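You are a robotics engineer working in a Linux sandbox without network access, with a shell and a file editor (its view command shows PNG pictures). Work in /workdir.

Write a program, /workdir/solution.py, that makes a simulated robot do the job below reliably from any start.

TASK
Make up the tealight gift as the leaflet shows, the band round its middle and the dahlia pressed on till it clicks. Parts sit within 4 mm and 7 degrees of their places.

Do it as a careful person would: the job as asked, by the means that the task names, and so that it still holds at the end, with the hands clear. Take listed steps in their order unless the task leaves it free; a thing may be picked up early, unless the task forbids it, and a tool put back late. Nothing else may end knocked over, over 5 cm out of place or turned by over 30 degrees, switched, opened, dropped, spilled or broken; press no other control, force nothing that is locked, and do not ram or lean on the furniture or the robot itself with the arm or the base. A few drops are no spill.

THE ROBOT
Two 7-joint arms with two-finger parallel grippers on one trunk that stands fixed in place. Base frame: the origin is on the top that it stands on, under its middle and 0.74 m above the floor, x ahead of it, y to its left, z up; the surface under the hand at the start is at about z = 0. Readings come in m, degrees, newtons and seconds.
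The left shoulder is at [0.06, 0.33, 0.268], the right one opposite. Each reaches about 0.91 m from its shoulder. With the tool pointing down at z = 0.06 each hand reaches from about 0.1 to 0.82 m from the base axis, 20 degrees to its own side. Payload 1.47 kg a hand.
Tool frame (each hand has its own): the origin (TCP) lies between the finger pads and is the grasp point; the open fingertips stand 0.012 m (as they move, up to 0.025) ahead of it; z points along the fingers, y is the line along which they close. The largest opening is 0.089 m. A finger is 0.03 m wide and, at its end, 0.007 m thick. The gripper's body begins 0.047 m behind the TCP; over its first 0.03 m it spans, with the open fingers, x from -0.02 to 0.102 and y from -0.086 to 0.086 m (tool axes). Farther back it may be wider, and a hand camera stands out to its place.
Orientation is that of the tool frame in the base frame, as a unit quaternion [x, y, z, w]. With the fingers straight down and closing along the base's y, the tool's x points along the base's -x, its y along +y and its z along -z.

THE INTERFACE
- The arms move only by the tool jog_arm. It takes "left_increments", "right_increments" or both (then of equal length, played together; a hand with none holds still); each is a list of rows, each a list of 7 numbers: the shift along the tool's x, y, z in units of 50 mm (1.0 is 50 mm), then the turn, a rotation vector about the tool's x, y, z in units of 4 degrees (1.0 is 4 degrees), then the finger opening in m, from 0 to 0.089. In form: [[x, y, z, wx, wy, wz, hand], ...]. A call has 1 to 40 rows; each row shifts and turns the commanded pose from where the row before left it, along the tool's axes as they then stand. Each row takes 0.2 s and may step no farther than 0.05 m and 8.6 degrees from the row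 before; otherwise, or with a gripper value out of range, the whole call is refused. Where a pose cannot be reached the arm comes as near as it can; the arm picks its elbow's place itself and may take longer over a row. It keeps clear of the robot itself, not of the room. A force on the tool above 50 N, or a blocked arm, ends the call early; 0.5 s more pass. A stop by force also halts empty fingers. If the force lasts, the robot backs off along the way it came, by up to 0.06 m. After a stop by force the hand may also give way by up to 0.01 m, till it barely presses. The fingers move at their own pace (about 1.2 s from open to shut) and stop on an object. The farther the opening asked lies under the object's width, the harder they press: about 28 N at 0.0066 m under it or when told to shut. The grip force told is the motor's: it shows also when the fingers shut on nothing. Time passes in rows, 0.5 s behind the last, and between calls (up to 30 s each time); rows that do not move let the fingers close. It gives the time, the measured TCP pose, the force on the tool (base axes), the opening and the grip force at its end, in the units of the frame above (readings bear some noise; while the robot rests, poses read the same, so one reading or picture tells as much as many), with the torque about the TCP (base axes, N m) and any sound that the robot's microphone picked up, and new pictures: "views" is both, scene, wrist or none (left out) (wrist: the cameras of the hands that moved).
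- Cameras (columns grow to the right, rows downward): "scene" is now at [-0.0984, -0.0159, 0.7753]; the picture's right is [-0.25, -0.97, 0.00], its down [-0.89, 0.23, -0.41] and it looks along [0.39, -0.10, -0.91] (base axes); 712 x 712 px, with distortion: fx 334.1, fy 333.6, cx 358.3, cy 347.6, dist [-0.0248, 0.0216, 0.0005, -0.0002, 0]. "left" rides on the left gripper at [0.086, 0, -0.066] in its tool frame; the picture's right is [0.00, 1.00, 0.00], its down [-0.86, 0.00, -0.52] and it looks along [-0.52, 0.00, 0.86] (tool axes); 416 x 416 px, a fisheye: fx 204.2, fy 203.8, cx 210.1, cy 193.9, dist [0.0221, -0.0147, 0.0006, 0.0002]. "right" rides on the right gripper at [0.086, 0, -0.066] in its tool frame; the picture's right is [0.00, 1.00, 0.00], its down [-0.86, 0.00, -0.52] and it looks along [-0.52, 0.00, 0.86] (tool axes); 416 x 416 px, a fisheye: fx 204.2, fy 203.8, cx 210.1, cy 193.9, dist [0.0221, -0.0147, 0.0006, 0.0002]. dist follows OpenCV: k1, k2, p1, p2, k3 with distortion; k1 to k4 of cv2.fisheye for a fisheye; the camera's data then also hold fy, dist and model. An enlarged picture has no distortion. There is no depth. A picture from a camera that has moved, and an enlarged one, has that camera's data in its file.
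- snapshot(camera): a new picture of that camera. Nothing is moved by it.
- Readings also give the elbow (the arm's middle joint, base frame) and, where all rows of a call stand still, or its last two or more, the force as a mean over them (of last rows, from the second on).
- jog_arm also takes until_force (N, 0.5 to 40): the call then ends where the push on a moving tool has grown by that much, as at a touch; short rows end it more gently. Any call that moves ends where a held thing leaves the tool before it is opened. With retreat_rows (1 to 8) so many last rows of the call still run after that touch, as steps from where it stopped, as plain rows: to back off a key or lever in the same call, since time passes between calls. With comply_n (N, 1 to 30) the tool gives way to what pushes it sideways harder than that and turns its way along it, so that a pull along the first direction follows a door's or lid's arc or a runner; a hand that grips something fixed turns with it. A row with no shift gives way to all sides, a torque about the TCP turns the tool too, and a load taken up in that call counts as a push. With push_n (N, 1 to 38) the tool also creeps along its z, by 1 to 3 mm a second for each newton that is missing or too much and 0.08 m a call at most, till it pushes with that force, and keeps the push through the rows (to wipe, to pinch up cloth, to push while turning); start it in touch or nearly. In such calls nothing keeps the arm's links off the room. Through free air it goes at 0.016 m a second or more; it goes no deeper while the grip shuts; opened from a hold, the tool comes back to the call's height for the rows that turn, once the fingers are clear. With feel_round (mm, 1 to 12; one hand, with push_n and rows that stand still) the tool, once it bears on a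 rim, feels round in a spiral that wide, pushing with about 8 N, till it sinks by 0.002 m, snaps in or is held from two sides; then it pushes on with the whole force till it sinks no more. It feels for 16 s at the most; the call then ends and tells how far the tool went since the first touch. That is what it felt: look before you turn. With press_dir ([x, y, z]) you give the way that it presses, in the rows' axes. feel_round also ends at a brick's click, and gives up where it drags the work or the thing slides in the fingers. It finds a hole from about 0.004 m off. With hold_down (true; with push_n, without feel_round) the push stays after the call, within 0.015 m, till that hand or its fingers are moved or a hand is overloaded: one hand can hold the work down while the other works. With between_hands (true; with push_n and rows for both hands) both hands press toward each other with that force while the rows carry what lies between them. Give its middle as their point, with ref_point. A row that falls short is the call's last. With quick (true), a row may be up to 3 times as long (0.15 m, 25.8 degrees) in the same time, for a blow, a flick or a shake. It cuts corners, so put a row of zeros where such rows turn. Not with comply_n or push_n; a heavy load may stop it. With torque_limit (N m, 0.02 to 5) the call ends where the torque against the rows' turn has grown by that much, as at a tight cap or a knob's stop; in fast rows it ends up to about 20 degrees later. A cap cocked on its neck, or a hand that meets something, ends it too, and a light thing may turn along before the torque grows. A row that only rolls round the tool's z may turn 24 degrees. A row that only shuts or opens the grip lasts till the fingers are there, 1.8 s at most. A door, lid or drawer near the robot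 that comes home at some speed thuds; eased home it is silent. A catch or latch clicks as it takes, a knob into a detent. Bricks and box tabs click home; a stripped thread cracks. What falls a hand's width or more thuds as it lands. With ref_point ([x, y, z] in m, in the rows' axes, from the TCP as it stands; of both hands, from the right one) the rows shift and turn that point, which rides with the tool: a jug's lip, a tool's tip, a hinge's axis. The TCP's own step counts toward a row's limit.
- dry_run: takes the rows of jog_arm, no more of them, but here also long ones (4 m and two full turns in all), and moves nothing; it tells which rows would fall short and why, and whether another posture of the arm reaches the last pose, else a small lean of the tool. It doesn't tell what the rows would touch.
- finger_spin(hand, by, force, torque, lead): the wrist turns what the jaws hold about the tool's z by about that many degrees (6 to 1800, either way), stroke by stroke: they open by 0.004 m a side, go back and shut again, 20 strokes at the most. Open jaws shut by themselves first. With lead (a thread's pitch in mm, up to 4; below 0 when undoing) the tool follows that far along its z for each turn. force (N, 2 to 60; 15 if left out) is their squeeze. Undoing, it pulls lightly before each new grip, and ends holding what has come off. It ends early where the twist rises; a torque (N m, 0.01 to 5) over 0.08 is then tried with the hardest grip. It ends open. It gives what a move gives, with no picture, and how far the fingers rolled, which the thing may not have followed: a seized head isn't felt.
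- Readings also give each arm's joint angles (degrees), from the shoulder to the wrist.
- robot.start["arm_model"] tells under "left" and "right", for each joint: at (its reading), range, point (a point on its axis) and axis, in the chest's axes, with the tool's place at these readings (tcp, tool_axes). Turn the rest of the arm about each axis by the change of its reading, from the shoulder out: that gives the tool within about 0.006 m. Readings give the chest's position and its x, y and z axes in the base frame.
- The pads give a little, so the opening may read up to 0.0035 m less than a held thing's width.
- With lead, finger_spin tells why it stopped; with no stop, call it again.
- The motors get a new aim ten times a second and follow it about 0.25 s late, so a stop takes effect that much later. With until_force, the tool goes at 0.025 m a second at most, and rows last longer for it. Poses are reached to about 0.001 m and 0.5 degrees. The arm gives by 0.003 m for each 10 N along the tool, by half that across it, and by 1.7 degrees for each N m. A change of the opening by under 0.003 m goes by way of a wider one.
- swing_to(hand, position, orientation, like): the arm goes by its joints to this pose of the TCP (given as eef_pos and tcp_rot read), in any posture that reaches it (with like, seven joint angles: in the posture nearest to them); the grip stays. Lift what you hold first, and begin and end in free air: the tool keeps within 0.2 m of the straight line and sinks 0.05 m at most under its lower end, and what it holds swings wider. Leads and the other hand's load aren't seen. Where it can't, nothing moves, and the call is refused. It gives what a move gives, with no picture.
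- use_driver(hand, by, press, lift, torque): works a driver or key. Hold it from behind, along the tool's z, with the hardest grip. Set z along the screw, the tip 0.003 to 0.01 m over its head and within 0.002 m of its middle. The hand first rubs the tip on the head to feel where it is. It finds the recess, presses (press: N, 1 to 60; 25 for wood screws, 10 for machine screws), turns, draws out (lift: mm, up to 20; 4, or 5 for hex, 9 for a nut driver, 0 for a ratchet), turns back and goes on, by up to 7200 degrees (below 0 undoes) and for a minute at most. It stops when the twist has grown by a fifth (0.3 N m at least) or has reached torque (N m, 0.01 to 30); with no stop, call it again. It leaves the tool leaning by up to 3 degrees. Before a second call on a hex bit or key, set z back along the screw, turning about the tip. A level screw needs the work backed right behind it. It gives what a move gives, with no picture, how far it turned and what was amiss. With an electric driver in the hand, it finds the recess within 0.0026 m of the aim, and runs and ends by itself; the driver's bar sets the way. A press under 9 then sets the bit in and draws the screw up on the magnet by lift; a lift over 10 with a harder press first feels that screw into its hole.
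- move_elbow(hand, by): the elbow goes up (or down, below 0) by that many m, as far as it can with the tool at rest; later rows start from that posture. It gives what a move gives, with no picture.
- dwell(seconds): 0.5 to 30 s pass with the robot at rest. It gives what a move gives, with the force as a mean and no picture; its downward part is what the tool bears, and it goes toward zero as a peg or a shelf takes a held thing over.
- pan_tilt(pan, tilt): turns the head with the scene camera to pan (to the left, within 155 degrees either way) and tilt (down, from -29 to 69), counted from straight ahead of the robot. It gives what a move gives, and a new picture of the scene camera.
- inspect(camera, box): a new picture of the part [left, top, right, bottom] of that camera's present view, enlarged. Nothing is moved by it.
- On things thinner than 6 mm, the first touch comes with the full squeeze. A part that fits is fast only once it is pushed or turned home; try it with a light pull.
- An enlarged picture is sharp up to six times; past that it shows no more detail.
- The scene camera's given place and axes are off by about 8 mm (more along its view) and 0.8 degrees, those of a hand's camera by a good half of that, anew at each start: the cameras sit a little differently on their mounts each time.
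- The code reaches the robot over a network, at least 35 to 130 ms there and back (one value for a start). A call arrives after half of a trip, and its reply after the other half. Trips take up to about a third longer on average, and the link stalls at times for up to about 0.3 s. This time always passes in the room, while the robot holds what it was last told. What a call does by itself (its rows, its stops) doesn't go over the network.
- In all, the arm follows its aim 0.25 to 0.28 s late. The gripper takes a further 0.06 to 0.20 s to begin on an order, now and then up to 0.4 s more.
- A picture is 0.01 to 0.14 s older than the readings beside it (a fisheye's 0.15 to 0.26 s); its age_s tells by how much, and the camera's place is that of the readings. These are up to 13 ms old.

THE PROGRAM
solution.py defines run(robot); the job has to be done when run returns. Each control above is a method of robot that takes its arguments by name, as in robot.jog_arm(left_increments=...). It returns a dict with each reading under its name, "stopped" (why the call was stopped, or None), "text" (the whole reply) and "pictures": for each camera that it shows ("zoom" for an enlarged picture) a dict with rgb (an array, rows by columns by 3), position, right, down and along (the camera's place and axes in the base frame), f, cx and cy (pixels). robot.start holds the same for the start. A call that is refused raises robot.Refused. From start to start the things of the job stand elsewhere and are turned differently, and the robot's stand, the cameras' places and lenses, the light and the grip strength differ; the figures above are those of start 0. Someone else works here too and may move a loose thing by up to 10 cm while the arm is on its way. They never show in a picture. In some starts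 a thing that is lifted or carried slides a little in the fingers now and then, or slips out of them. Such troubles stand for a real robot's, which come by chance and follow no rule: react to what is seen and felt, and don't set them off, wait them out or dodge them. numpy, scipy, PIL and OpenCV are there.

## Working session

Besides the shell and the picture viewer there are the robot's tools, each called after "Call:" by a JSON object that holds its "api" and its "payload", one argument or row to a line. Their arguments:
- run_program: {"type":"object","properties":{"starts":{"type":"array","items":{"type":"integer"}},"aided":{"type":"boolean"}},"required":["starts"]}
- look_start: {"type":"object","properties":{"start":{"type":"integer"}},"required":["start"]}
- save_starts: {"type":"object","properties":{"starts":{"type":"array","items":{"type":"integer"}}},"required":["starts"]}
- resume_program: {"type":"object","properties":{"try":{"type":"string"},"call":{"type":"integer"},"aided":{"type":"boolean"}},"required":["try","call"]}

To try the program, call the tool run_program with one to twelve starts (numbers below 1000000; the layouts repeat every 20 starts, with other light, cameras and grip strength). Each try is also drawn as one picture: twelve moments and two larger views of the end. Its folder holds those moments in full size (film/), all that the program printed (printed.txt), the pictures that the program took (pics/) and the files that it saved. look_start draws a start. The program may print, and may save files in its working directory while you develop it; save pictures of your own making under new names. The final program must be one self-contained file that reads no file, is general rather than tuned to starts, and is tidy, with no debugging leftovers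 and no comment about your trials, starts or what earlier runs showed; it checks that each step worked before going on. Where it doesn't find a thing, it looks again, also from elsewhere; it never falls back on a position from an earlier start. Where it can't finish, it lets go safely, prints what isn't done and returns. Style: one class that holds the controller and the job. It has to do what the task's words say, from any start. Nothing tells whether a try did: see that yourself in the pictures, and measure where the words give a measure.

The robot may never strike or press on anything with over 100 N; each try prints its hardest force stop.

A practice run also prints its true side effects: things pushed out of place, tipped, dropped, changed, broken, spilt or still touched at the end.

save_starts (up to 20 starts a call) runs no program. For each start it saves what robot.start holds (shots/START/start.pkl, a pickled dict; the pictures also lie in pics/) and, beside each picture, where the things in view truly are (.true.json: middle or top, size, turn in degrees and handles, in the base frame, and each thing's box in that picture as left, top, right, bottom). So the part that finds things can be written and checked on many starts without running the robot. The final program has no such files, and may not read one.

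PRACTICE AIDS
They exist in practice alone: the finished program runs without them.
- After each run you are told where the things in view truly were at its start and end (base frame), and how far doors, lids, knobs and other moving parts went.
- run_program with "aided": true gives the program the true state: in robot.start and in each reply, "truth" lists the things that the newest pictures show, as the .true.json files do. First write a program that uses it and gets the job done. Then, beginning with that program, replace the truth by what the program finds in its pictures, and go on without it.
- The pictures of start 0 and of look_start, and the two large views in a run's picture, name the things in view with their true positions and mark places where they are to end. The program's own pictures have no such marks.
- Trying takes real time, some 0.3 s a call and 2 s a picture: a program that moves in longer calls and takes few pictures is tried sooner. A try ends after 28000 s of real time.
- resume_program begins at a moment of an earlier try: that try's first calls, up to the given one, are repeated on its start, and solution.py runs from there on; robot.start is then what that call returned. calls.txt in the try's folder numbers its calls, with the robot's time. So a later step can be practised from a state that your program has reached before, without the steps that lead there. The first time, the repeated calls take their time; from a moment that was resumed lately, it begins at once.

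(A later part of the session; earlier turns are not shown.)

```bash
            self.move(outer, bench @ shift(x=-off) @ inv(bench) @ self.tool(outer), step=2)
        self.move_together([(hand, shift(z=8.3 - bottom(band.kind.body, band.T)) @ self.tool(hand))
                            for hand in (inner, outer)], step=2)
        self.release(inner)
        self.release(outer)
        box.sure = False

    def press_dahlia(self):
        dahlia, band = self.part('dahlia'), self.part('band')
        goals = [band.T @ pose((0, 0, BAND_TOP * MM), yaw) for yaw in range(0, 360, 30)]
        plan = self.fetch(dahlia, goals, leans=LEANS[:3])
        if plan:
            goal = self.assemble(plan, band, 7, 6)
            if not self.clicked:
                self.move(plan.hand, shift(z=-6) @ goal @ inv(plan.hand.grip), step=1, touch=12)
            self.release(plan.hand)

    def next_step(self):
        """The first thing that the leaflet still asks for, as (what, how); None when the gift is made."""
        if self.scene_error.trace() == 4:
            return 'finding the board', self.get_bearings
        if not self.others():
            return 'finding the parts', self.survey
        if self.bench is None:
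            return 'the tray', self.choose_bench
        box = self.part('box')
        if not box:
            tray = self.part('tray')
            empty = [(name, slot) for name, slot in SLOTS
                     if not any(p.name == name and sits_at(p, tray.T @ shift(slot, 0, TRAY_FLOOR)) for p in self.parts)]
            if not self.riders(tray) and not sits_at(tray, self.bench):
                return 'the tray', self.place_tray
            if empty:
                return f'the {empty[0][0]} tealights', lambda: self.add_tealight(*empty[0])
            return 'the lid', self.close_lid
        band = self.part('band')
        if not (box.sure and sits_at(band, level(box.T, BOARD_TOP), 2.5)):
            return 'the band', self.fit_band
        if not sits_at(self.part('dahlia'), band.T @ shift(z=BAND_TOP)):
            return 'the dahlia', self.press_dahlia
        return None

    def let_go(self):
        """Puts back what the hands still hold, and takes them clear."""
        for hand in self.hands:
            try:
                if hand.part and hand.source is not None:
                    self.put_down(hand, hand.source)
                elif not hand.part and self.tool(hand)[2, 3] < 0.08:
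                    self.move(hand, shift(z=60) @ self.tool(hand), step=10)
            except (RuntimeError, self.robot.Refused) as trouble:
                print(f'While letting go: {trouble}.')
                if hand.part:
                    self.move(hand, shift(z=8 - bottom(hand.part.kind.body, hand.part.T)) @ self.tool(hand),
                              step=3, touch=2)
            if hand.part:
                self.release(hand)
        for hand in self.hands:
            self.park(hand)

    def make_gift(self):
        what, troubles, lost = 'finding the board', 0, False
        for _ in range(90):
            try:
                if lost:
                    self.let_go()
                    if self.others():
                        self.survey()
                    lost = False
                step = self.next_step()
                if not step:
                    what = None if self.clicked else "the dahlia's click, which wasn't heard"
                    break
                what, action = step
                action()
            except (RuntimeError, self.robot.Refused) as trouble:
                print(f'Trouble with {what}: {trouble}.')
                troubles, lost = troubles + 1, True
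                if troubles > 14:
                    break
        try:
            self.let_go()
        except (RuntimeError, self.robot.Refused) as trouble:
            print(f"The hands couldn't be taken clear: {trouble}.")
        print(f'Not done: {what}, and whatever follows it on the leaflet.' if what else 'The gift is made up.')


def run(robot):
    GiftMaker(robot).make_gift()
E
python3 - <<'E'
s=open('/workdir/dev/parts.py').read()
s=s.replace('''def rolled(''','''def find_pose(views, part_kind, T, board):
    """A part's pose near T: resting as usual, else at any small height and tilt; with the fit's quality."""
    raised = [T[2, 3]] if T[2, 3] > BOARD_TOP + MM else []
    for these, doubt in ((views[:1], 14), (views, 4)):
        guesses = resting_poses(part_kind, T, board, doubt) + [(level(T, z), 0) for z in raised]
        T, quality = measure(these, part_kind, guesses, doubt)
    if quality < 0.6:
        U, other = measure(views, part_kind, [(level(T, z * MM), 12) for z in (5, 14, 22, 30)], 10)
        if other > quality + 0.1:
            return U, other
    return T, quality


def rolled(''')
open('/workdir/dev/parts.py','w').write(s)
E
cat > dev/tail.py <<'E'


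# ================================================================ development only
import pickle, time, traceback
np.set_printoptions(precision=1, suppress=True, linewidth=200)
LOG = []; OUT = open('log.txt', 'w'); G = None
def say(*a): print(f'[{G.n} {G.reading["t"]:.0f}s]', *a, file=OUT, flush=True)
def sh(T): return f'{T[:3,3]*1e3} y{heading(T):.1f} t{tilt(T):.1f}'
class Proxy:
    def __init__(s, r): s.r = r; s.start = r.start; s.Refused = r.Refused
    def __getattr__(s, name):
        def call(**k):
            r = getattr(s.r, name)(**k); G.n += 1
            if r.get('truth'): G.truth = r['truth']
            if name in ('jog_arm', 'swing_to', 'dwell'):
                extra = [l[:170] for l in r['text'].split('\n') if not l.startswith(('left_', 'right_', 't:', 'chest', 'head')) and 'joints allow' not in l and 'as was asked' not in l]
                F = max(np.linalg.norm(r[h + '_ft_force']) for h in ('left', 'right'))
                if extra or F > 9: say('   !', name, extra, round(F, 1), [np.round(r[h + '_joint angles']).astype(int) for h in ('left', 'right')])
            return r
        return call
_measure, _fit, _find_part, _mount_error = measure, fit, find_part, mount_error
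def keep(tag, views, model, T, q):
    LOG.append(dict(tag=tag, n=G.n, views=[SimpleNamespace(**{**vars(v), 'rgb': cv2.imencode('.webp', v.rgb.astype(np.uint8), [cv2.IMWRITE_WEBP_QUALITY, 97])[1]}) for v in views], model=model, T=T, q=q))
def mount_error(p):
    r = _mount_error(p); say('mount', len(p), difference(np.eye(4), r[0]), abs(r[1]).max(1).round(2).tolist()); return r
def find_part(name, *a):
    r = _find_part(name, *a); say('  found', name, sh(r[0]), round(float(r[1]), 2)); return r
_find_pose = find_pose
def find_pose(views, k, T, B):
    r = _find_pose(views, k, T, B); name = [n for n in KINDS if KINDS[n] is k][0]
    say('  pose', name, len(views), sh(r[0]), round(float(r[1]), 2), 'moved', round(distance(T, r[0]), 1)); keep('pose', views, name, r[0], r[1]); LOG[-1].update(T0=T, B=B); return r
def measure(views, k, guesses, doubt):
    r = _measure(views, k, guesses, doubt)
    if G.inside == 'look_again':
        name = [n for n in KINDS if KINDS[n] is k][0]
        say('  look', name, difference(guesses[0][0], r[0])[[0, 1, 5]], round(float(r[1]), 2)); keep('look', views, name, r[0], r[1]); LOG[-1].update(T0=guesses[0][0])
    return r
def fit(views, model, T, *a, **k):
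    r = _fit(views, model, T, *a, **k)
    if G.inside == 'check_grip':
        name = [n for n in KINDS if KINDS[n].outline is model][0]
        say('  grip', name, difference(T, r[0]), round(float(r[1]), 2)); keep('grip', views, name, r[0], r[1]); LOG[-1].update(T0=T)
    if model is BOARD: say('board', sh(r[0]), round(float(r[1]), 2)); keep('board', views, 'board', r[0], r[1])
    return r
class Dev(GiftMaker):
    n = 0; inside = None; truth = None
def spy(name, text=None):
    f = getattr(GiftMaker, name)
    def g(self, *a, **k):
        old, self.inside, t = self.inside, name, time.process_time()
        try: r = f(self, *a, **k)
        except RuntimeError as e:
            if not getattr(e, 'said', 0): say('TROUBLE in', name, e); e.said = 1
            raise
        finally: self.inside = old
        if text:
            m = text(r, time.process_time() - t, *a, **k)
            if m: say(m)
        return r
    setattr(Dev, name, g)
def tplan(r, t, part, goals=(), **k):
    return f' plan {part.name} {len(goals)} {t:.1f}s ' + (f'{r.hand.name[0]} c{r.cost:.0f} o{r.opening:.0f} lean{tilt(r.grasp@DOWN):.0f} off{r.grasp[0,3]*1e3:.0f} j7 {wrist_angle(r.hand, r.start@r.grasp):.0f}' + (f' -> {sh(r.goal)}' if goals else '') if r else 'NONE')
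for n in ('look_again', 'check_grip', 'locate', 'assemble', 'carry', 'go', 'order', 'move_together', 'thread', 'centre_band', 'confirm', 'set_aside', 'hold', 'fetch'): spy(n)
spy('plan', tplan)
spy('grasp', lambda r, t, plan, *a: f' held {plan.part.name} gap {G.finger_gap(plan.hand):.1f}')
spy('lower', lambda r, t, hand, goal, *a: f' lowered {difference(goal, hand.part.T)}')
spy('next_step', lambda r, t: f'STEP {r and r[0]}')
spy('choose_bench', lambda r, t: f'bench {sh(G.bench)}')
spy('search', lambda r, t, views, wanted: keep('search', views, 'board', G.board, 0) or f'missing {[p.name for p in r]} {t:.1f}s')
def run(robot):
    global G
    G = Dev(Proxy(robot))
    try: G.make_gift()
    except Exception: traceback.print_exc(file=OUT); raise
    finally: pickle.dump(LOG, open('log.pkl', 'wb')); OUT.close()
E
cat > dev/build.sh <<'E'
#!/bin/sh
cd /workdir; { cat dev/geom.py; echo; echo; cat dev/parts.py dev/body.py dev/job.py; [ "$1" = final ] || cat dev/tail.py; } > solution.py; python3 -m py_compile solution.py && wc -l solution.py; python3 -m pyflakes solution.py 2>/dev/null | head
E
chmod +x dev/build.sh; dev/build.sh
```

```text
1506 solution.py
```

```bash
cd /workdir; ls; ls dev; wc -l dev/*.py; cat dev/build.sh; cat dev/geom.py
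```

```text
__pycache__
dev
pics
runs
shots
solution.py
start0
base.py
base2.py
body.py
build.sh
exp.py
fx14.pkl
geom.py
job.py
lib.py
mont.py
parts.py
run1.py
run2.py
run3.py
run4.py
run5.py
run6.py
run7.py
run8.py
run9.py
t_cal2.py
t_cal3.py
t_cal4.py
t_col.py
t_dah.py
t_dah2.py
t_dim.py
t_grid.py
t_lay.py
t_loc.py
t_meas.py
t_show.py
t_sur.py
tail.py
vis0.py
vis1.py
    47 dev/base.py
    63 dev/base2.py
   107 dev/body.py
    85 dev/exp.py
   341 dev/geom.py
   784 dev/job.py
    16 dev/lib.py
     6 dev/mont.py
   197 dev/parts.py
    42 dev/run1.py
    29 dev/run2.py
    33 dev/run3.py
    22 dev/run4.py
    12 dev/run5.py
    59 dev/run6.py
    61 dev/run7.py
    53 dev/run8.py
    40 dev/run9.py
    12 dev/t_cal2.py
    18 dev/t_cal3.py
    14 dev/t_cal4.py
    26 dev/t_col.py
    28 dev/t_dah.py
    20 dev/t_dah2.py
    51 dev/t_dim.py
    49 dev/t_grid.py
    28 dev/t_lay.py
    20 dev/t_loc.py
    21 dev/t_meas.py
    10 dev/t_show.py
    16 dev/t_sur.py
    75 dev/tail.py
    13 dev/vis0.py
   203 dev/vis1.py
  2601 total
#!/bin/sh
cd /workdir; { cat dev/geom.py; echo; echo; cat dev/parts.py dev/body.py dev/job.py; [ "$1" = final ] || cat dev/tail.py; } > solution.py; python3 -m py_compile solution.py && wc -l solution.py; python3 -m pyflakes solution.py 2>/dev/null | head
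"""Makes up the tealight gift: tray, peach and ivory tealights, lid, band and dahlia.

Poses are 4 x 4 matrices in metres. Plain numbers for sizes, shifts and tolerances are in mm and degrees.
"""
import heapq
import itertools
from functools import cache
from types import SimpleNamespace

import cv2
import numpy as np
from scipy.ndimage import gaussian_filter1d, grey_opening, maximum_filter1d
from scipy.optimize import least_squares
from scipy.spatial import ConvexHull
from scipy.spatial.transform import Rotation

MM = 1e-3


# ---------------------------------------------------------------- poses

def pose(p=(0, 0, 0), yaw=0.0, pitch=0.0, roll=0.0):
    T = np.eye(4)
    T[:3, :3] = Rotation.from_euler('ZYX', [yaw, pitch, roll], degrees=True).as_matrix()
    T[:3, 3] = p
    return T


def shift(x=0.0, y=0.0, z=0.0):
    """A pure shift, given in mm."""
    return pose(np.array([x, y, z]) * MM)


def motion(d):
    """The pose made of a shift d[:3] and a rotation vector d[3:]."""
    T = pose(d[:3])
    T[:3, :3] = Rotation.from_rotvec(d[3:]).as_matrix()
    return T


def difference(a, b):
    """Where b lies in the frame of a: a shift in mm and a rotation vector in degrees."""
    T = inv(a) @ b
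    return np.append(T[:3, 3] / MM, Rotation.from_matrix(T[:3, :3]).as_rotvec(degrees=True))


def inv(T):
    return np.linalg.inv(T)


def apply(T, points):
    return np.asarray(points) @ T[:3, :3].T + T[:3, 3]


def heading(T):
    """The turn about the vertical, in degrees, that is left when the tilt is taken out."""
    return np.degrees(np.arctan2(T[1, 0] - T[0, 1], T[0, 0] + T[1, 1]))


def tilt(T):
    return np.degrees(np.arccos(np.clip(T[2, 2], -1, 1)))


def distance(a, b):
    """The horizontal distance between two poses."""
    return np.linalg.norm(a[:2, 3] - b[:2, 3]) / MM


def level(T, z=None):
    return pose((*T[:2, 3], T[2, 3] if z is None else z), heading(T))


def wrap(value, period=360.0):
    return (value + period / 2) % period - period / 2


# ---------------------------------------------------------------- shapes (given in mm)

def corners(xs, ys, zs):
    return np.array(list(itertools.product(xs, ys, zs)), float)


def ring(radius, z, n=24):
    a = np.arange(n) * 2 * np.pi / n
    return np.column_stack([radius * np.cos(a), radius * np.sin(a), np.full(n, z)])


def along_edges(segments, spacing):
    """Points with their tangents, spread along line segments."""
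    out = []
    for a, b in segments:
        length = np.linalg.norm(b - a)
        n = max(1, round(length / spacing))
        out += [[*(a + (b - a) * (k + 0.5) / n), *((b - a) / length)] for k in range(n)]
    return np.array(out).reshape(-1, 6)


def planes_of(points):
    return np.unique(ConvexHull(points).equations.round(7), axis=0)


def shape(solids=(), loops=(), spacing=2.0):
    """A model made of convex solids, seen by their outline, and of loops that always show."""
    solids = [s * MM for s in solids]
    segments = []
    for points in solids:
        hull = ConvexHull(points)
        for i, neighbours in enumerate(hull.neighbors):
            for k, j in enumerate(neighbours):
                if j > i and hull.equations[i, :3] @ hull.equations[j, :3] < 0.999:
                    segments.append(points[np.delete(hull.simplices[i], k)])
    rims = [pair for loop in loops for pair in zip(loop * MM, np.roll(loop, -1, axis=0) * MM)]
    points, edges = np.vstack(solids + [loop * MM for loop in loops]), along_edges(segments, spacing * MM)
    return SimpleNamespace(solids=[planes_of(s) for s in solids], edges=edges, rims=along_edges(rims, spacing * MM),
                           points=points, wire=np.vstack([points, edges[:, :3]]))


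def solids_at(model, T):
    return [planes @ inv(T) for planes in model.solids]


def gap(a, Ta, b, Tb):
    """About how far apart two placed shapes are (below 0 where they overlap)."""
    T = inv(Tb) @ Ta
    return min((planes[:, :3] @ points.T + planes[:, 3:]).max(0).min()
               for model, points in ((b, apply(T, a.wire)), (a, apply(inv(T), b.wire))) for planes in model.solids) / MM


def crosses(solids, eye, points, limit=np.inf):
    """Which rays from the eye through the points meet a solid (limit 1: before the point)."""
    hit = np.zeros(len(points), bool)
    for planes in solids:
        slope = (points - eye) @ planes[:, :3].T
        t = -(planes[:, :3] @ eye + planes[:, 3]) / np.where(slope == 0, 1e-12, slope)
        enter, leave = np.where(slope < 0, t, 0).max(1), np.where(slope >= 0, t, np.inf).min(1)
        hit |= (enter < leave) & (enter < limit)
    return hit


# ---------------------------------------------------------------- pictures

def camera_pose(picture):
    T = pose(picture['position'])
    T[:3, :3] = Rotation.from_matrix(np.column_stack([picture[k] for k in ('right', 'down', 'along')])).as_matrix()
    return T


def make_view(picture, T, blockers=()):
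    """An enlarged picture with its camera's pose and the solids that hide parts of it."""
    return SimpleNamespace(rgb=picture['rgb'].astype(np.float32), f=picture['f'],
                           c=np.array([picture['cx'], picture['cy']]), T=T, blockers=list(blockers))


def project(view, points):
    q = apply(inv(view.T), points)
    return view.f * q[..., :2] / np.maximum(q[..., 2:], MM) + view.c


def on_plane(view, uv, z):
    rays = np.column_stack([(uv - view.c) / view.f, np.ones(len(uv))]) @ view.T[:3, :3].T
    return view.T[:3, 3] + rays * ((z - view.T[2, 3]) / rays[:, 2:])


def sample(view, uv):
    uv = uv.astype(np.float32)
    return cv2.remap(view.rgb, uv[..., 0], uv[..., 1], cv2.INTER_CUBIC, borderMode=cv2.BORDER_REPLICATE)


# ---------------------------------------------------------------- fitting a model to the edges in pictures

def outline(view, model, T):
    """The model's visible outline: points, their pixels, and the pixels per mm outward."""
    eye = apply(inv(T), view.T[:3, 3])
    samples = np.vstack([model.edges, model.rims])
    P, tangent = samples[:, :3], samples[:, 3:]
    out = np.cross(tangent, eye - P)
    keep = np.linalg.norm(out, axis=1) > 0.25 * np.linalg.norm(eye - P, axis=1)
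    out /= np.linalg.norm(out, axis=1, keepdims=True) + 1e-12
    n = len(model.edges)
    front, back = (crosses(model.solids, eye, P[:n] + s * 0.01 * MM * out[:n]) for s in (1, -1))
    keep[:n] &= front != back
    out[:n][front] *= -1
    P, out, tangent = P[keep], out[keep], tangent[keep]
    uv = project(view, apply(T, P))
    along = project(view, apply(T, P + MM * tangent)) - uv
    normal = along[:, ::-1] * [1, -1] / np.linalg.norm(along, axis=1, keepdims=True)
    scale = ((project(view, apply(T, P + MM * out)) - uv) * normal).sum(1)
    keep = ((uv > 4) & (uv < np.array(view.rgb.shape[1::-1]) - 5)).all(1)
    for step in (0, 1.5 * MM):
        keep &= ~crosses(view.blockers, view.T[:3, 3], apply(T, P + step * out), 1.0)
    return P[keep], uv[keep], (normal * scale[:, None])[keep]


def edge_scores(view, uv, outward, reach):
    """Searches across the outline for colour steps with plain ground beyond them.

    Gives the offsets tried (mm), and for each point and offset the step's exact place and its score.
    """
    size = np.linalg.norm(outward, axis=1)
    ds = 0.5 / np.median(size)
    s = np.arange(-np.ceil(reach / ds) - 4, np.ceil((reach + 3.5) / ds) + 9) * ds
    sideways = (outward[:, ::-1] * [1, -1] / size[:, None])[:, None]
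    line = uv[:, None] + s[:, None] * outward[:, None]
    colour = np.mean([sample(view, line + k * sideways) for k in (-1, 0, 1)], axis=0)
    colour = grey_opening(colour, size=(1, 2 * int(0.5 / ds + 1.5) + 1, 1))
    step = np.linalg.norm(gaussian_filter1d(colour, 1.5, axis=1, order=1, mode='nearest'), axis=2)
    sharp = step / (step + 6)
    half = int(1.5 / ds)
    beyond = np.roll(maximum_filter1d(sharp, 2 * half + 1, axis=1), -(half + 6), axis=1)
    before, after = np.roll(step, 1, 1), np.roll(step, -1, 1)
    peak = (step >= before) & (step > after) & (abs(s) <= reach)
    where = s + ds * np.clip((before - after) / np.minimum(2 * (before - 2 * step + after), -1e-6), -0.5, 0.5)
    return s, where, np.where(peak, sharp * (1.1 - beyond), 0)


def shifted(T, axes, d):
    """T shifted along the given axes and turned about its own origin."""
    out = T.copy()
    out[:3, 3] += axes @ d[:3]
    out[:3, :3] = Rotation.from_rotvec(axes @ d[3:]).as_matrix() @ T[:3, :3]
    return out


def observe(views, model, T, axes, reach):
    """For each view: how the outline moves with the six pose changes, and the edges near it."""
    out = []
    for view in views:
        P, uv, outward = outline(view, model, T)
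        if len(P) >= 3:
            moved = [project(view, apply(shifted(T, axes, d * 1e-5), P)) for d in np.eye(6)]
            J = np.stack([((m - uv) * outward).sum(1) / (outward ** 2).sum(1) / 1e-5 for m in moved], 1)
            out.append((J, *edge_scores(view, uv, outward, reach)))
    return out


def fit(views, model, T, freedom, axes=np.eye(3), reach=3.0, tolerance=0.5):
    """Refines a pose that may be off by freedom (mm and degrees, along and about the axes).

    Gives the pose and the share of the outline that lies on edges, in the worse of the first two axes.
    """
    bound = np.maximum(freedom, 0.01) * np.repeat([MM, np.pi / 180], 3)
    seen = observe(views, model, T, axes, 0.5)
    if not seen:
        return T, 0.0
    effect = np.abs(np.vstack([o[0] for o in seen])).max(0) * bound
    widest = np.argsort(effect)[-3:]
    tries = np.array(list(itertools.product(*[
        np.linspace(-b, b, 2 * min(int(e / 0.7), 8) + 1) if k in widest and e > 0.7 else [0]
        for k, (b, e) in enumerate(zip(bound, effect))])))
    votes = 0
    for J, s, _, score in observe(views, model, T, axes, np.linalg.norm(effect[widest]) + 1):
        width = max(0.5, effect.max() / 16) / (s[1] - s[0])
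        soft = gaussian_filter1d(maximum_filter1d(score, int(2 * width) + 1, axis=1), width / 2, axis=1)
        index = np.clip(np.rint((tries @ J.T - s[0]) / (s[1] - s[0])).astype(int), 0, len(s) - 1)
        votes = votes + soft[np.arange(len(J)), index].sum(1)
    total = tries[np.argmax(votes)]
    T = shifted(T, axes, total)
    last = 1.7 * tolerance
    for reach in (*np.geomspace(reach, last, 2 + int(2 * np.log2(reach / last))), last):
        seen = observe(views, model, T, axes, reach)
        if not seen:
            return T, 0.0
        J = np.vstack([o[0] for o in seen])
        best = [(score * np.exp(-(s / reach) ** 2)).argmax(1)[:, None] for _, s, _, score in seen]
        offset, weight = (np.concatenate([np.take_along_axis(o[k], b, 1)[:, 0] for o, b in zip(seen, best)])
                          for k in (2, 3))
        weight = np.where(weight > 0.15, weight, 0)
        d = np.zeros(6)
        for _ in range(6):
            w = weight / (1 + ((offset - J @ d) / (reach / 4)) ** 2) / tolerance ** 2
            d = np.linalg.solve(J.T @ (J * w[:, None]) + np.diag(4 / bound ** 2),
                                J.T @ (w * offset) - 4 * total / bound ** 2)
        total = total + d
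        T = shifted(T, axes, d)
    agree = np.minimum(weight / 0.4, 1) * (abs(offset - J @ d) < tolerance)
    return T, min(agree @ J[:, k] ** 2 / ((J[:, k] ** 2).sum() + 1) for k in (0, 1))


# ---------------------------------------------------------------- a hand camera's mount, from the board's grid

BOARD_TOP = 8 * MM
GRID = 20 * MM


def grid_marks(rgb):
    """Pixels on thin bright lines over plain ground, with the lines' directions."""
    grey = rgb.mean(2)
    smooth = cv2.GaussianBlur(np.log(grey + 10), (0, 0), 1.0)
    gx, gy = (cv2.Sobel(smooth, -1, i, 1 - i, ksize=1) / 2 for i in (1, 0))
    xx, yy = (cv2.Sobel(smooth, -1, i, 2 - i, ksize=1) for i in (2, 0))
    xy = cv2.Sobel(smooth, -1, 1, 1, ksize=3) / 4
    bend = (xx + yy) / 2 - np.hypot((xx - yy) / 2, xy)
    angle = 0.5 * np.arctan2(-2 * xy, yy - xx)
    normal = np.dstack([np.cos(angle), np.sin(angle)])
    to_crest = normal * (-(gx * normal[..., 0] + gy * normal[..., 1]) / np.minimum(bend, -1e-6))[..., None]
    ground, kernel = cv2.medianBlur(grey.astype(np.uint8), 5), np.ones((11, 11))
    plain = cv2.dilate(ground, kernel) < 1.15 * cv2.erode(ground, kernel) + 3
    found = (bend < -0.006) & (abs(to_crest) < 0.5).all(2) & plain
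    return (np.argwhere(found)[:, ::-1] + to_crest[found])[::2], (normal[found][:, ::-1] * [1, -1])[::2]


def pose_over_grid(view):
    """The camera's pose in axes that follow the grid, up to whole squares, and how many marks agree."""
    uv, tangent = grid_marks(view.rgb)
    if len(uv) < 100:
        return view.T, 0
    d = (on_plane(view, uv + tangent, BOARD_TOP) - on_plane(view, uv, BOARD_TOP))[:, :2] @ [1, 1j]
    turn = -np.angle((d ** 4 / abs(d) ** 4).sum()) / 4
    d = d * np.exp(1j * turn)
    straight = abs(np.sin(2 * np.angle(d))) < 0.25
    uv, axis = uv[straight], (abs(d.real) > abs(d.imag))[straight].astype(int)

    def across(x):
        moved = SimpleNamespace(f=view.f, c=view.c, T=shifted(view.T, np.eye(3), x))
        return on_plane(moved, uv, BOARD_TOP)[np.arange(len(uv)), axis]

    x = np.array([0, 0, 0, 0, 0, turn])
    waves = np.exp(2j * np.pi * across(x) / GRID)
    x[:2] = [-np.angle(waves[axis == k].sum()) * GRID / (2 * np.pi) for k in (0, 1)]
    for scale in (3, 1, 0.3, 0.1):
        x = least_squares(lambda x: wrap(across(x), GRID) / MM, x, loss='cauchy', f_scale=scale, x_scale=MM).x
    agree = abs(wrap(across(x), GRID)) < 0.3 * MM
    return shifted(view.T, np.eye(3), x), min(agree[axis == k].sum() for k in (0, 1))


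def mount_error(pairs):
    """The camera's error on its mount, from pairs of told and seen poses; with the misfit of each (mm)."""
    def misfit(x):
        out = []
        for told, seen in pairs:
            T = pose((x[6], x[7], 0), np.degrees(x[8])) @ told @ motion(x[:6])
            off = T[:3, 3] - seen[:3, 3]
            out += [*wrap(off[:2], GRID) / MM, off[2] / MM, *3 * difference(seen, T)[3:]]
        return np.append(out, x[:6] / np.repeat([0.03, 0.1], 3))

    turn = np.radians(np.median([heading(seen @ inv(told)) for told, seen in pairs]))
    best = min((least_squares(misfit, [0, 0, 0, 0, 0, 0, dx, dy, turn], x_scale=MM, loss='soft_l1', f_scale=0.3)
                for dx, dy in itertools.product(np.arange(3) * GRID / 3, repeat=2)), key=lambda r: r.cost)
    return motion(best.x[:6]), best.fun[:-6].reshape(-1, 6)
```

```bash
cd /workdir; cat dev/parts.py dev/body.py
```

```text
# ---------------------------------------------------------------- the things of the job (mm, origin under the middle)

def block(x, y, top, bottom=0.0):
    return corners((-x, x), (-y, y), (bottom, top))


def drum(radius, top, bottom=0.0, n=12):
    return np.vstack([ring(radius, bottom, n), ring(radius, top, n)])


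def kind(outline, body, width, grip, period=180, offsets=(0,)):
    """A sort of part: what shows of it, what it fills, and its width, grip height and symmetry for the fingers."""
    return SimpleNamespace(outline=outline, body=body, width=width, grip=grip, period=period, offsets=offsets)


PETALS = np.vstack([apply(pose(yaw=a), [[22.1, -1.6, 7.5], [22.1, 1.6, 7.5], [18.6, 5, 8]]) for a in range(0, 360, 30)])
TRAY_WALLS = [block(82, 23, 11.5)] + [np.vstack([corners((80.3 * s, 82 * s), (-23, 23), (0, 18)),
                                                 corners((80.3 * s, 81.2 * s), (-21.5, 21.5), (20,))]) for s in (1, -1)]
STUD = drum(2.5, 30, 25.8)
BOARD = shape([block(160, 390, 0, -8)], spacing=6)
ALONG = (0, 25, -25, 50, -50)
TEALIGHT = kind(shape(loops=[ring(19, 17)]), shape([drum(19, 17)], spacing=4), 38, 4, period=15)
KINDS = dict(
    tray=kind(shape(TRAY_WALLS), shape(TRAY_WALLS, spacing=4), 46, 3, offsets=ALONG),
    peach=TEALIGHT,
    ivory=TEALIGHT,
    lid=kind(shape([block(84, 25, 17)]), shape([block(84, 25, 17)], spacing=4), 50, 4, offsets=ALONG),
    box=kind(shape([block(84, 25, 21.5, 4.5)]), shape([block(84, 25, 21.5)], spacing=4), 50, 7, offsets=ALONG),
    band=kind(shape([block(13, 27.3, 25.8)], spacing=1.5), shape([block(13, 27.3, 25.8), STUD], spacing=4), 54.6, 6),
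    dahlia=kind(shape(loops=[PETALS, ring(4.6, 13.2, 12)]),
                shape([np.vstack([drum(21, 8), ring(4.3, 16, 12)])], spacing=4), 40, 2.5, period=30))


# ---------------------------------------------------------------- finding things on a map of the table

CELL = 2 * MM
MAP = np.stack(np.meshgrid(np.arange(0.03, 0.62, CELL), np.arange(-0.64, 0.64, CELL), [BOARD_TOP], indexing='ij'),
               -1)[:, :, 0]


def ramp(value, low, high):
    return np.clip((value - low) / (high - low), 0, 1).astype(np.float32)


def near(T, x, y):
    """The cells of the map within x and y mm of a pose, in its own axes."""
    dx, dy = MAP[:, :1, 0] - T[0, 3], MAP[:1, :, 1] - T[1, 3]
    return (abs(dx * T[0, 0] + dy * T[1, 0]) < x * MM) & (abs(dx * T[0, 1] + dy * T[1, 1]) < y * MM)


def table_map(views, board=None):
    """The views laid on the board's plane; where the board is known, in units of its own colour."""
    colour, best = np.ones(MAP.shape, np.float32), np.ones(MAP.shape[:2])
    for view in views:
        uv = project(view, MAP)
        off_centre = abs(2 * uv / view.rgb.shape[1::-1] - 1).max(2)
        seen = sample(SimpleNamespace(rgb=cv2.GaussianBlur(view.rgb, (0, 0), 1)), uv)
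        if board is not None:
            on_board = near(board, 150, 380) & (off_centre < 1)
            if not on_board.any():
                continue
            grey = seen[on_board].mean(1)
            seen /= np.median(seen[on_board][grey <= 1.3 * np.percentile(grey, 35)], axis=0) + 1e-3
        colour[off_centre < best] = seen[off_centre < best]
        best = np.minimum(best, off_centre)
    return colour


def tints(colour):
    """Brightness, and how far each colour leans toward orange and toward pink."""
    light = colour.mean(-1) + 1e-3
    red, green, blue = np.moveaxis(colour, -1, 0)
    return light, (red - blue) / light, ((red + blue) / 2 - green) / light


def colour_evidence(colour):
    """For each cell of the map, how much it looks like each part (0 to 1)."""
    light, warm, rosy = tints(colour)
    pale = ramp(warm, 0.45, 0.35) * ramp(light, 1.3, 1.8)
    peach = ramp(warm, 0.45, 0.6) * ramp(light, 1.6, 2.2) * ramp(rosy, 0.25, 0.15)
    flowers = ramp(cv2.blur(abs(rosy - cv2.blur(rosy, (5, 5))), (3, 3)), 0.015, 0.035)
    pink = ramp(rosy, 0.12, 0.25)
    return dict(peach=peach, ivory=ramp(warm - 2 * rosy, 0.18, 0.28) * pale * ramp(light, 2.2, 2.8),
                tray=np.maximum(ramp(warm - 2 * rosy, 0.11, 0.17) * pale, peach), lid=flowers, box=flowers,
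                band=pink, dahlia=pink, knob=ramp(rosy, 0.15, 0.05) * ramp(light, 1.8, 2.6))


def match_score(evidence, points, eye, place, yaw):
    """How well the silhouette of the points, as seen at the given place, stands out at each cell."""
    world = apply(pose(place, yaw), points)
    shadow = (eye + (world - eye) * (BOARD_TOP - eye[2]) / (world[:, 2:] - eye[2]) - place)[:, 1::-1] / CELL
    half = np.ceil(abs(shadow).max(0)).astype(int) + 5
    inside = np.zeros(2 * half[::-1] + 1, np.uint8)
    cv2.fillConvexPoly(inside, cv2.convexHull(np.rint((shadow + half) * 8).astype(np.int32)), 1, shift=3)
    around = cv2.dilate(inside, cv2.getStructuringElement(cv2.MORPH_ELLIPSE, (9, 9))) - inside
    return cv2.filter2D(evidence, -1, inside / inside.sum() - around / around.sum(), borderType=cv2.BORDER_CONSTANT)


def best_match(evidence, points, eye, yaws=(0,), bonus=0.0):
    """The pose on the board's plane at which the points' silhouette fits best, and its score."""
    bonus = np.broadcast_to(bonus, evidence.shape)
    place, window = np.array([0.33, 0, BOARD_TOP]), np.s_[:, :]
    for _ in range(2):
        found = []
        for yaw in yaws:
            score = match_score(evidence[window], points, eye, place, yaw) + bonus[window]
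            found.append((score.max(), yaw, np.unravel_index(score.argmax(), score.shape)))
        score, yaw, cell = max(found)
        place = MAP[window][cell]
        half = int(np.linalg.norm(points, axis=1).max() / CELL) + 25
        window = tuple(slice(max(k - half, 0), k + half) for k in cell)
        yaws = yaw + np.arange(-8, 9, 2) if len(yaws) > 1 else yaws
    return pose(place, yaw), score


def find_part(name, evidence, eye, taken):
    """The likeliest pose of a part on the map, outside the cells taken by other things, and its score."""
    round_part = KINDS[name].period < 180
    bonus = -1.0 * taken
    if name == 'dahlia':
        knob = match_score(evidence['knob'], ring(4, 15) * MM, eye, np.array([0.33, 0, BOARD_TOP]), 0)
        bonus += 0.5 * cv2.dilate(knob, np.ones((5, 5))) - 0.2
    return best_match(evidence[name], KINDS[name].outline.points, eye, (0,) if round_part else range(0, 180, 12), bonus)


def find_board(views):
    """The board's pose as the views show it, and the share of its outline that was seen."""
    grey = table_map(views).mean(2)
    dark = ramp(grey / np.percentile(grey, 80), 0.55, 0.4) * (grey > 1)
    guess, _ = best_match(dark, BOARD.points, views[0].T[:3, 3], (-6, 0, 6))
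    return fit(views, BOARD, guess, [10, 10, 40, 2, 2, 2], reach=16, tolerance=1)


# ---------------------------------------------------------------- measuring a part in close views

def resting_poses(part_kind, T, board, doubt):
    """How a part may lie at its place (on the board, on the table, on the board's edge), and how far it may tilt."""
    flat = pose((*T[:2, 3], BOARD_TOP), heading(T))
    local = apply(inv(board), flat[:3, 3])[:2] / MM
    axis = np.argmax(abs(local) - [160, 390])
    beyond = abs(local[axis]) - [160, 390][axis]
    outward = board[:3, axis] * np.sign(local[axis])
    reach = (part_kind.body.points @ flat[:3, :3].T @ outward).max() / MM
    poses = [(flat, 0)] if beyond < doubt else []
    if beyond > reach - doubt:
        poses.append((shift(z=-8) @ flat, 0))
    if -doubt < beyond < reach + doubt:
        slope = np.arcsin(8 / (np.clip(beyond, 0, reach) + reach))
        lean = [0, 0, reach * MM * np.sin(slope) - BOARD_TOP, *slope * np.cross([0, 0, 1], outward)]
        poses += [(shifted(flat, np.eye(3), np.array(lean) * [1, 1, 1, k, k, 1]), 8) for k in (1, 1.35)]
    return poses


def measure(views, part_kind, guesses, doubt):
    """The best fit of a part from guesses (pose, possible tilt) that may be off by doubt mm, and its quality."""
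    found = []
    spin = 0 if part_kind is TEALIGHT else min(8, doubt)
    for (T, slant), yaw in itertools.product(guesses, (0, 10, 20) if part_kind.period == 30 and doubt > 6 else (0,)):
        T = T @ pose(yaw=yaw)
        passes = [[doubt, doubt, 0, 0, 0, spin]] + [[3, 3, 4, slant, slant, spin / 3]] * bool(slant)
        for freedom in passes + [[doubt, 1.5, 2 * bool(slant), slant / 2, slant / 2, spin / 4]]:
            T, quality = fit(views, part_kind.outline, T, freedom, T[:3, :3])
        found.append((T, quality - 0.08 * bool(slant)))
    return max(found, key=lambda f: f[1])


def find_pose(views, part_kind, T, board):
    """A part's pose near T: resting as usual, else at any small height and tilt; with the fit's quality."""
    raised = [T[2, 3]] if T[2, 3] > BOARD_TOP + MM else []
    for these, doubt in ((views[:1], 14), (views, 4)):
        guesses = resting_poses(part_kind, T, board, doubt) + [(level(T, z), 0) for z in raised]
        T, quality = measure(these, part_kind, guesses, doubt)
    if quality < 0.6:
        U, other = measure(views, part_kind, [(level(T, z * MM), 12) for z in (5, 14, 22, 30)], 10)
        if other > quality + 0.1:
            return U, other
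    return T, quality


def rolled(T, angle):
    """The band's pose turned about its width, through its middle."""
    return T @ shift(z=12.9) @ pose(pitch=angle) @ shift(z=-12.9)


def band_roll(views, T):
    """By how many degrees the band lies rolled from upright, told by where its golden stud shows or may hide."""
    stud = np.vstack([ring(1.8, z, 8) for z in (27, 28, 29)]) * MM
    scores = {}
    for roll, view in itertools.product((0, 90, -90), views):
        U = rolled(T, roll)
        shown = stud[~crosses(KINDS['band'].outline.solids, apply(inv(U), view.T[:3, 3]), stud, 1.0)]
        if len(shown) >= 6:
            light, warm, rosy = tints(sample(view, project(view, np.array([apply(U @ shift(y=y), shown)
                                                                           for y in (0, -9, 9)]))))
            gold = np.percentile(warm - 2 * rosy, 80, axis=1)
            scores[roll] = max(scores.get(roll, 0), gold[0] - gold[1:].max())
    return max({0: 0.2, 90: 0.15, -90: 0.15, 180: 0.1, **scores}.items(), key=lambda item: item[1])[0]


# ---------------------------------------------------------------- the robot's build

DOWN = pose(pitch=180)
HALF_TURN = pose(yaw=180)
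MOUNT = pose((0.0865, 0, -0.0663), pitch=-31.15) @ pose(yaw=90)
UPPER_ARM, FOREARM, WRIST_OFFSET, HAND_LENGTH = 0.2977, 0.3512, 0.076, 0.247
POLE = shape([drum(55, 800)], spacing=25)
SHOULDER = shape([drum(75, 150), drum(100, 600, 150)], spacing=25)
# The leaflet that leans behind the board, and the wall on the right, in the board's frame.
BACKDROP = shape([np.vstack([corners((174, 420), (-255, 255), (-8,)), corners((367, 420), (-255, 255), (257,))]),
                  corners((-400, 400), (-700, -630), (-8, 900))], spacing=25)


def fingertip(opening):
    """How far the fingertips stand ahead of the TCP."""
    return np.interp(opening, [25, 40, 55, 70, 88.6], [25, 24.1, 22, 18.8, 12.4])


def finger_solids(narrow, wide):
    tip = fingertip(narrow)
    return [np.vstack([corners((-15.5, 15.5), (s * narrow / 2, s * (wide / 2 + 7.5)), (tip,)),
                       corners((-17, 17), (s * narrow / 2, s * (wide / 2 + 25)), (tip - 60,))]) for s in (1, -1)]


@cache
def hand_shape(narrow, wide):
    """The room that a hand takes with its fingers anywhere between two openings."""
    return shape(finger_solids(narrow, wide) + [corners((-25, 105), (-86, 86), (-47, -95)), drum(50, -95, -300, 8)],
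                 spacing=7)


def grasp_pose(width, height, offset, lean):
    """The tool in a part's frame, with the fingertips' lowest corner at the given height."""
    tip = fingertip(width)
    T = DOWN @ pose(pitch=lean) @ shift(x=np.clip(0.35 * lean, -7, 7), z=-tip)
    return shift(offset, 0, height - apply(T, corners((-15, 15), (0,), (tip,)) * MM)[:, 2].min() / MM) @ T


def shoulder(hand):
    return pose((0.06, 0.33 * hand.side, 0.268))


def azimuth(hand, T):
    return np.degrees(np.arctan2(T[1, 3] - 0.33 * hand.side, T[0, 3] - 0.06))


def wrist_angle(hand, T):
    """The last joint's angle when the elbow is up."""
    return wrap(180 + hand.side * (heading(T @ DOWN) - azimuth(hand, T)))


def strain(hand, T):
    """How awkward a tool pose is for an arm: 0 when easy, infinite when out of reach."""
    arm = T[:3, 3] - HAND_LENGTH * T[:3, 2] - [0.06, 0.33 * hand.side, 0.268]
    along = arm @ T[:3, 2]
    span = np.hypot(along, np.sqrt(arm @ arm - along ** 2) - WRIST_OFFSET)
    margin, wrist = min(span - 0.141, UPPER_ARM + FOREARM - span) / MM, abs(wrist_angle(hand, T))
    return np.inf if margin < 12 or wrist > 166 else max(0, 70 - margin) + max(0, wrist - 120)


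def posture(hand, T):
    """Approximate joint angles for a tool pose, with the elbow up."""
    arm = T[:3, 3] - HAND_LENGTH * T[:3, 2] - shoulder(hand)[:3, 3]
    out = np.hypot(*arm[:2])
    a, b, c = UPPER_ARM, FOREARM, np.clip(np.hypot(out - WRIST_OFFSET, arm[2]), 0.141, 0.648)
    lift = np.degrees(np.arctan2(out - WRIST_OFFSET, arm[2]) - np.arccos((a * a + c * c - b * b) / (2 * a * c))) - 10.2
    elbow = 202.9 - np.degrees(np.arccos((a * a + b * b - c * c) / (2 * a * b)))
    bend = 180 - lift - elbow - np.degrees(np.arcsin(T[:2, 2] @ arm[:2] / out))
    return [float(angle) for angle in (-hand.side * np.degrees(np.arctan2(arm[1], arm[0])), lift, 0, elbow, 0, bend,
                                       wrist_angle(hand, T))]


def twist(hand, a, b):
    """The turn about the vertical from one tool pose to another, the way round that the wrist allows."""
    rough = hand.side * (wrist_angle(hand, b) - wrist_angle(hand, a)) + azimuth(hand, b) - azimuth(hand, a)
    return rough + wrap(heading(b @ inv(a)) - rough)


def path_length(hand, a, b, step, turn):
    """How many steps of at most the given shift and turn lead from one tool pose to another."""
    spin = twist(hand, a, b)
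    angle = abs(spin) + np.linalg.norm(difference(pose(yaw=spin) @ a, b)[3:])
    return int(max(np.linalg.norm(b[:3, 3] - a[:3, 3]) / MM / step, angle / turn)) + 1


def straight_path(hand, a, b, n):
    spin = twist(hand, a, b)
    main = np.array([*(b[:3, 3] - a[:3, 3]), 0, 0, np.radians(spin)])
    rest = np.append([0, 0, 0], np.radians(difference(pose(yaw=spin) @ a, b)[3:]))
    return [shifted(a, np.eye(3), main * k / n) @ motion(rest * k / n) for k in range(n + 1)]


def swing_path(hand, a, b, n=12):
    """About the way that the tool takes when the arm moves by its joints."""
    sweep = azimuth(hand, b) - azimuth(hand, a)
    turns = [shoulder(hand) @ pose(yaw=sweep * k / n) @ inv(shoulder(hand)) for k in range(n + 1)]
    return [turn @ T for turn, T in zip(turns, straight_path(hand, a, inv(turns[-1]) @ b, n))]


def at_least(z, T):
    return shift(z=max(0, z - T[2, 3] / MM)) @ T


def bottom(model, T):
    return apply(T, model.points)[:, 2].min() / MM
```

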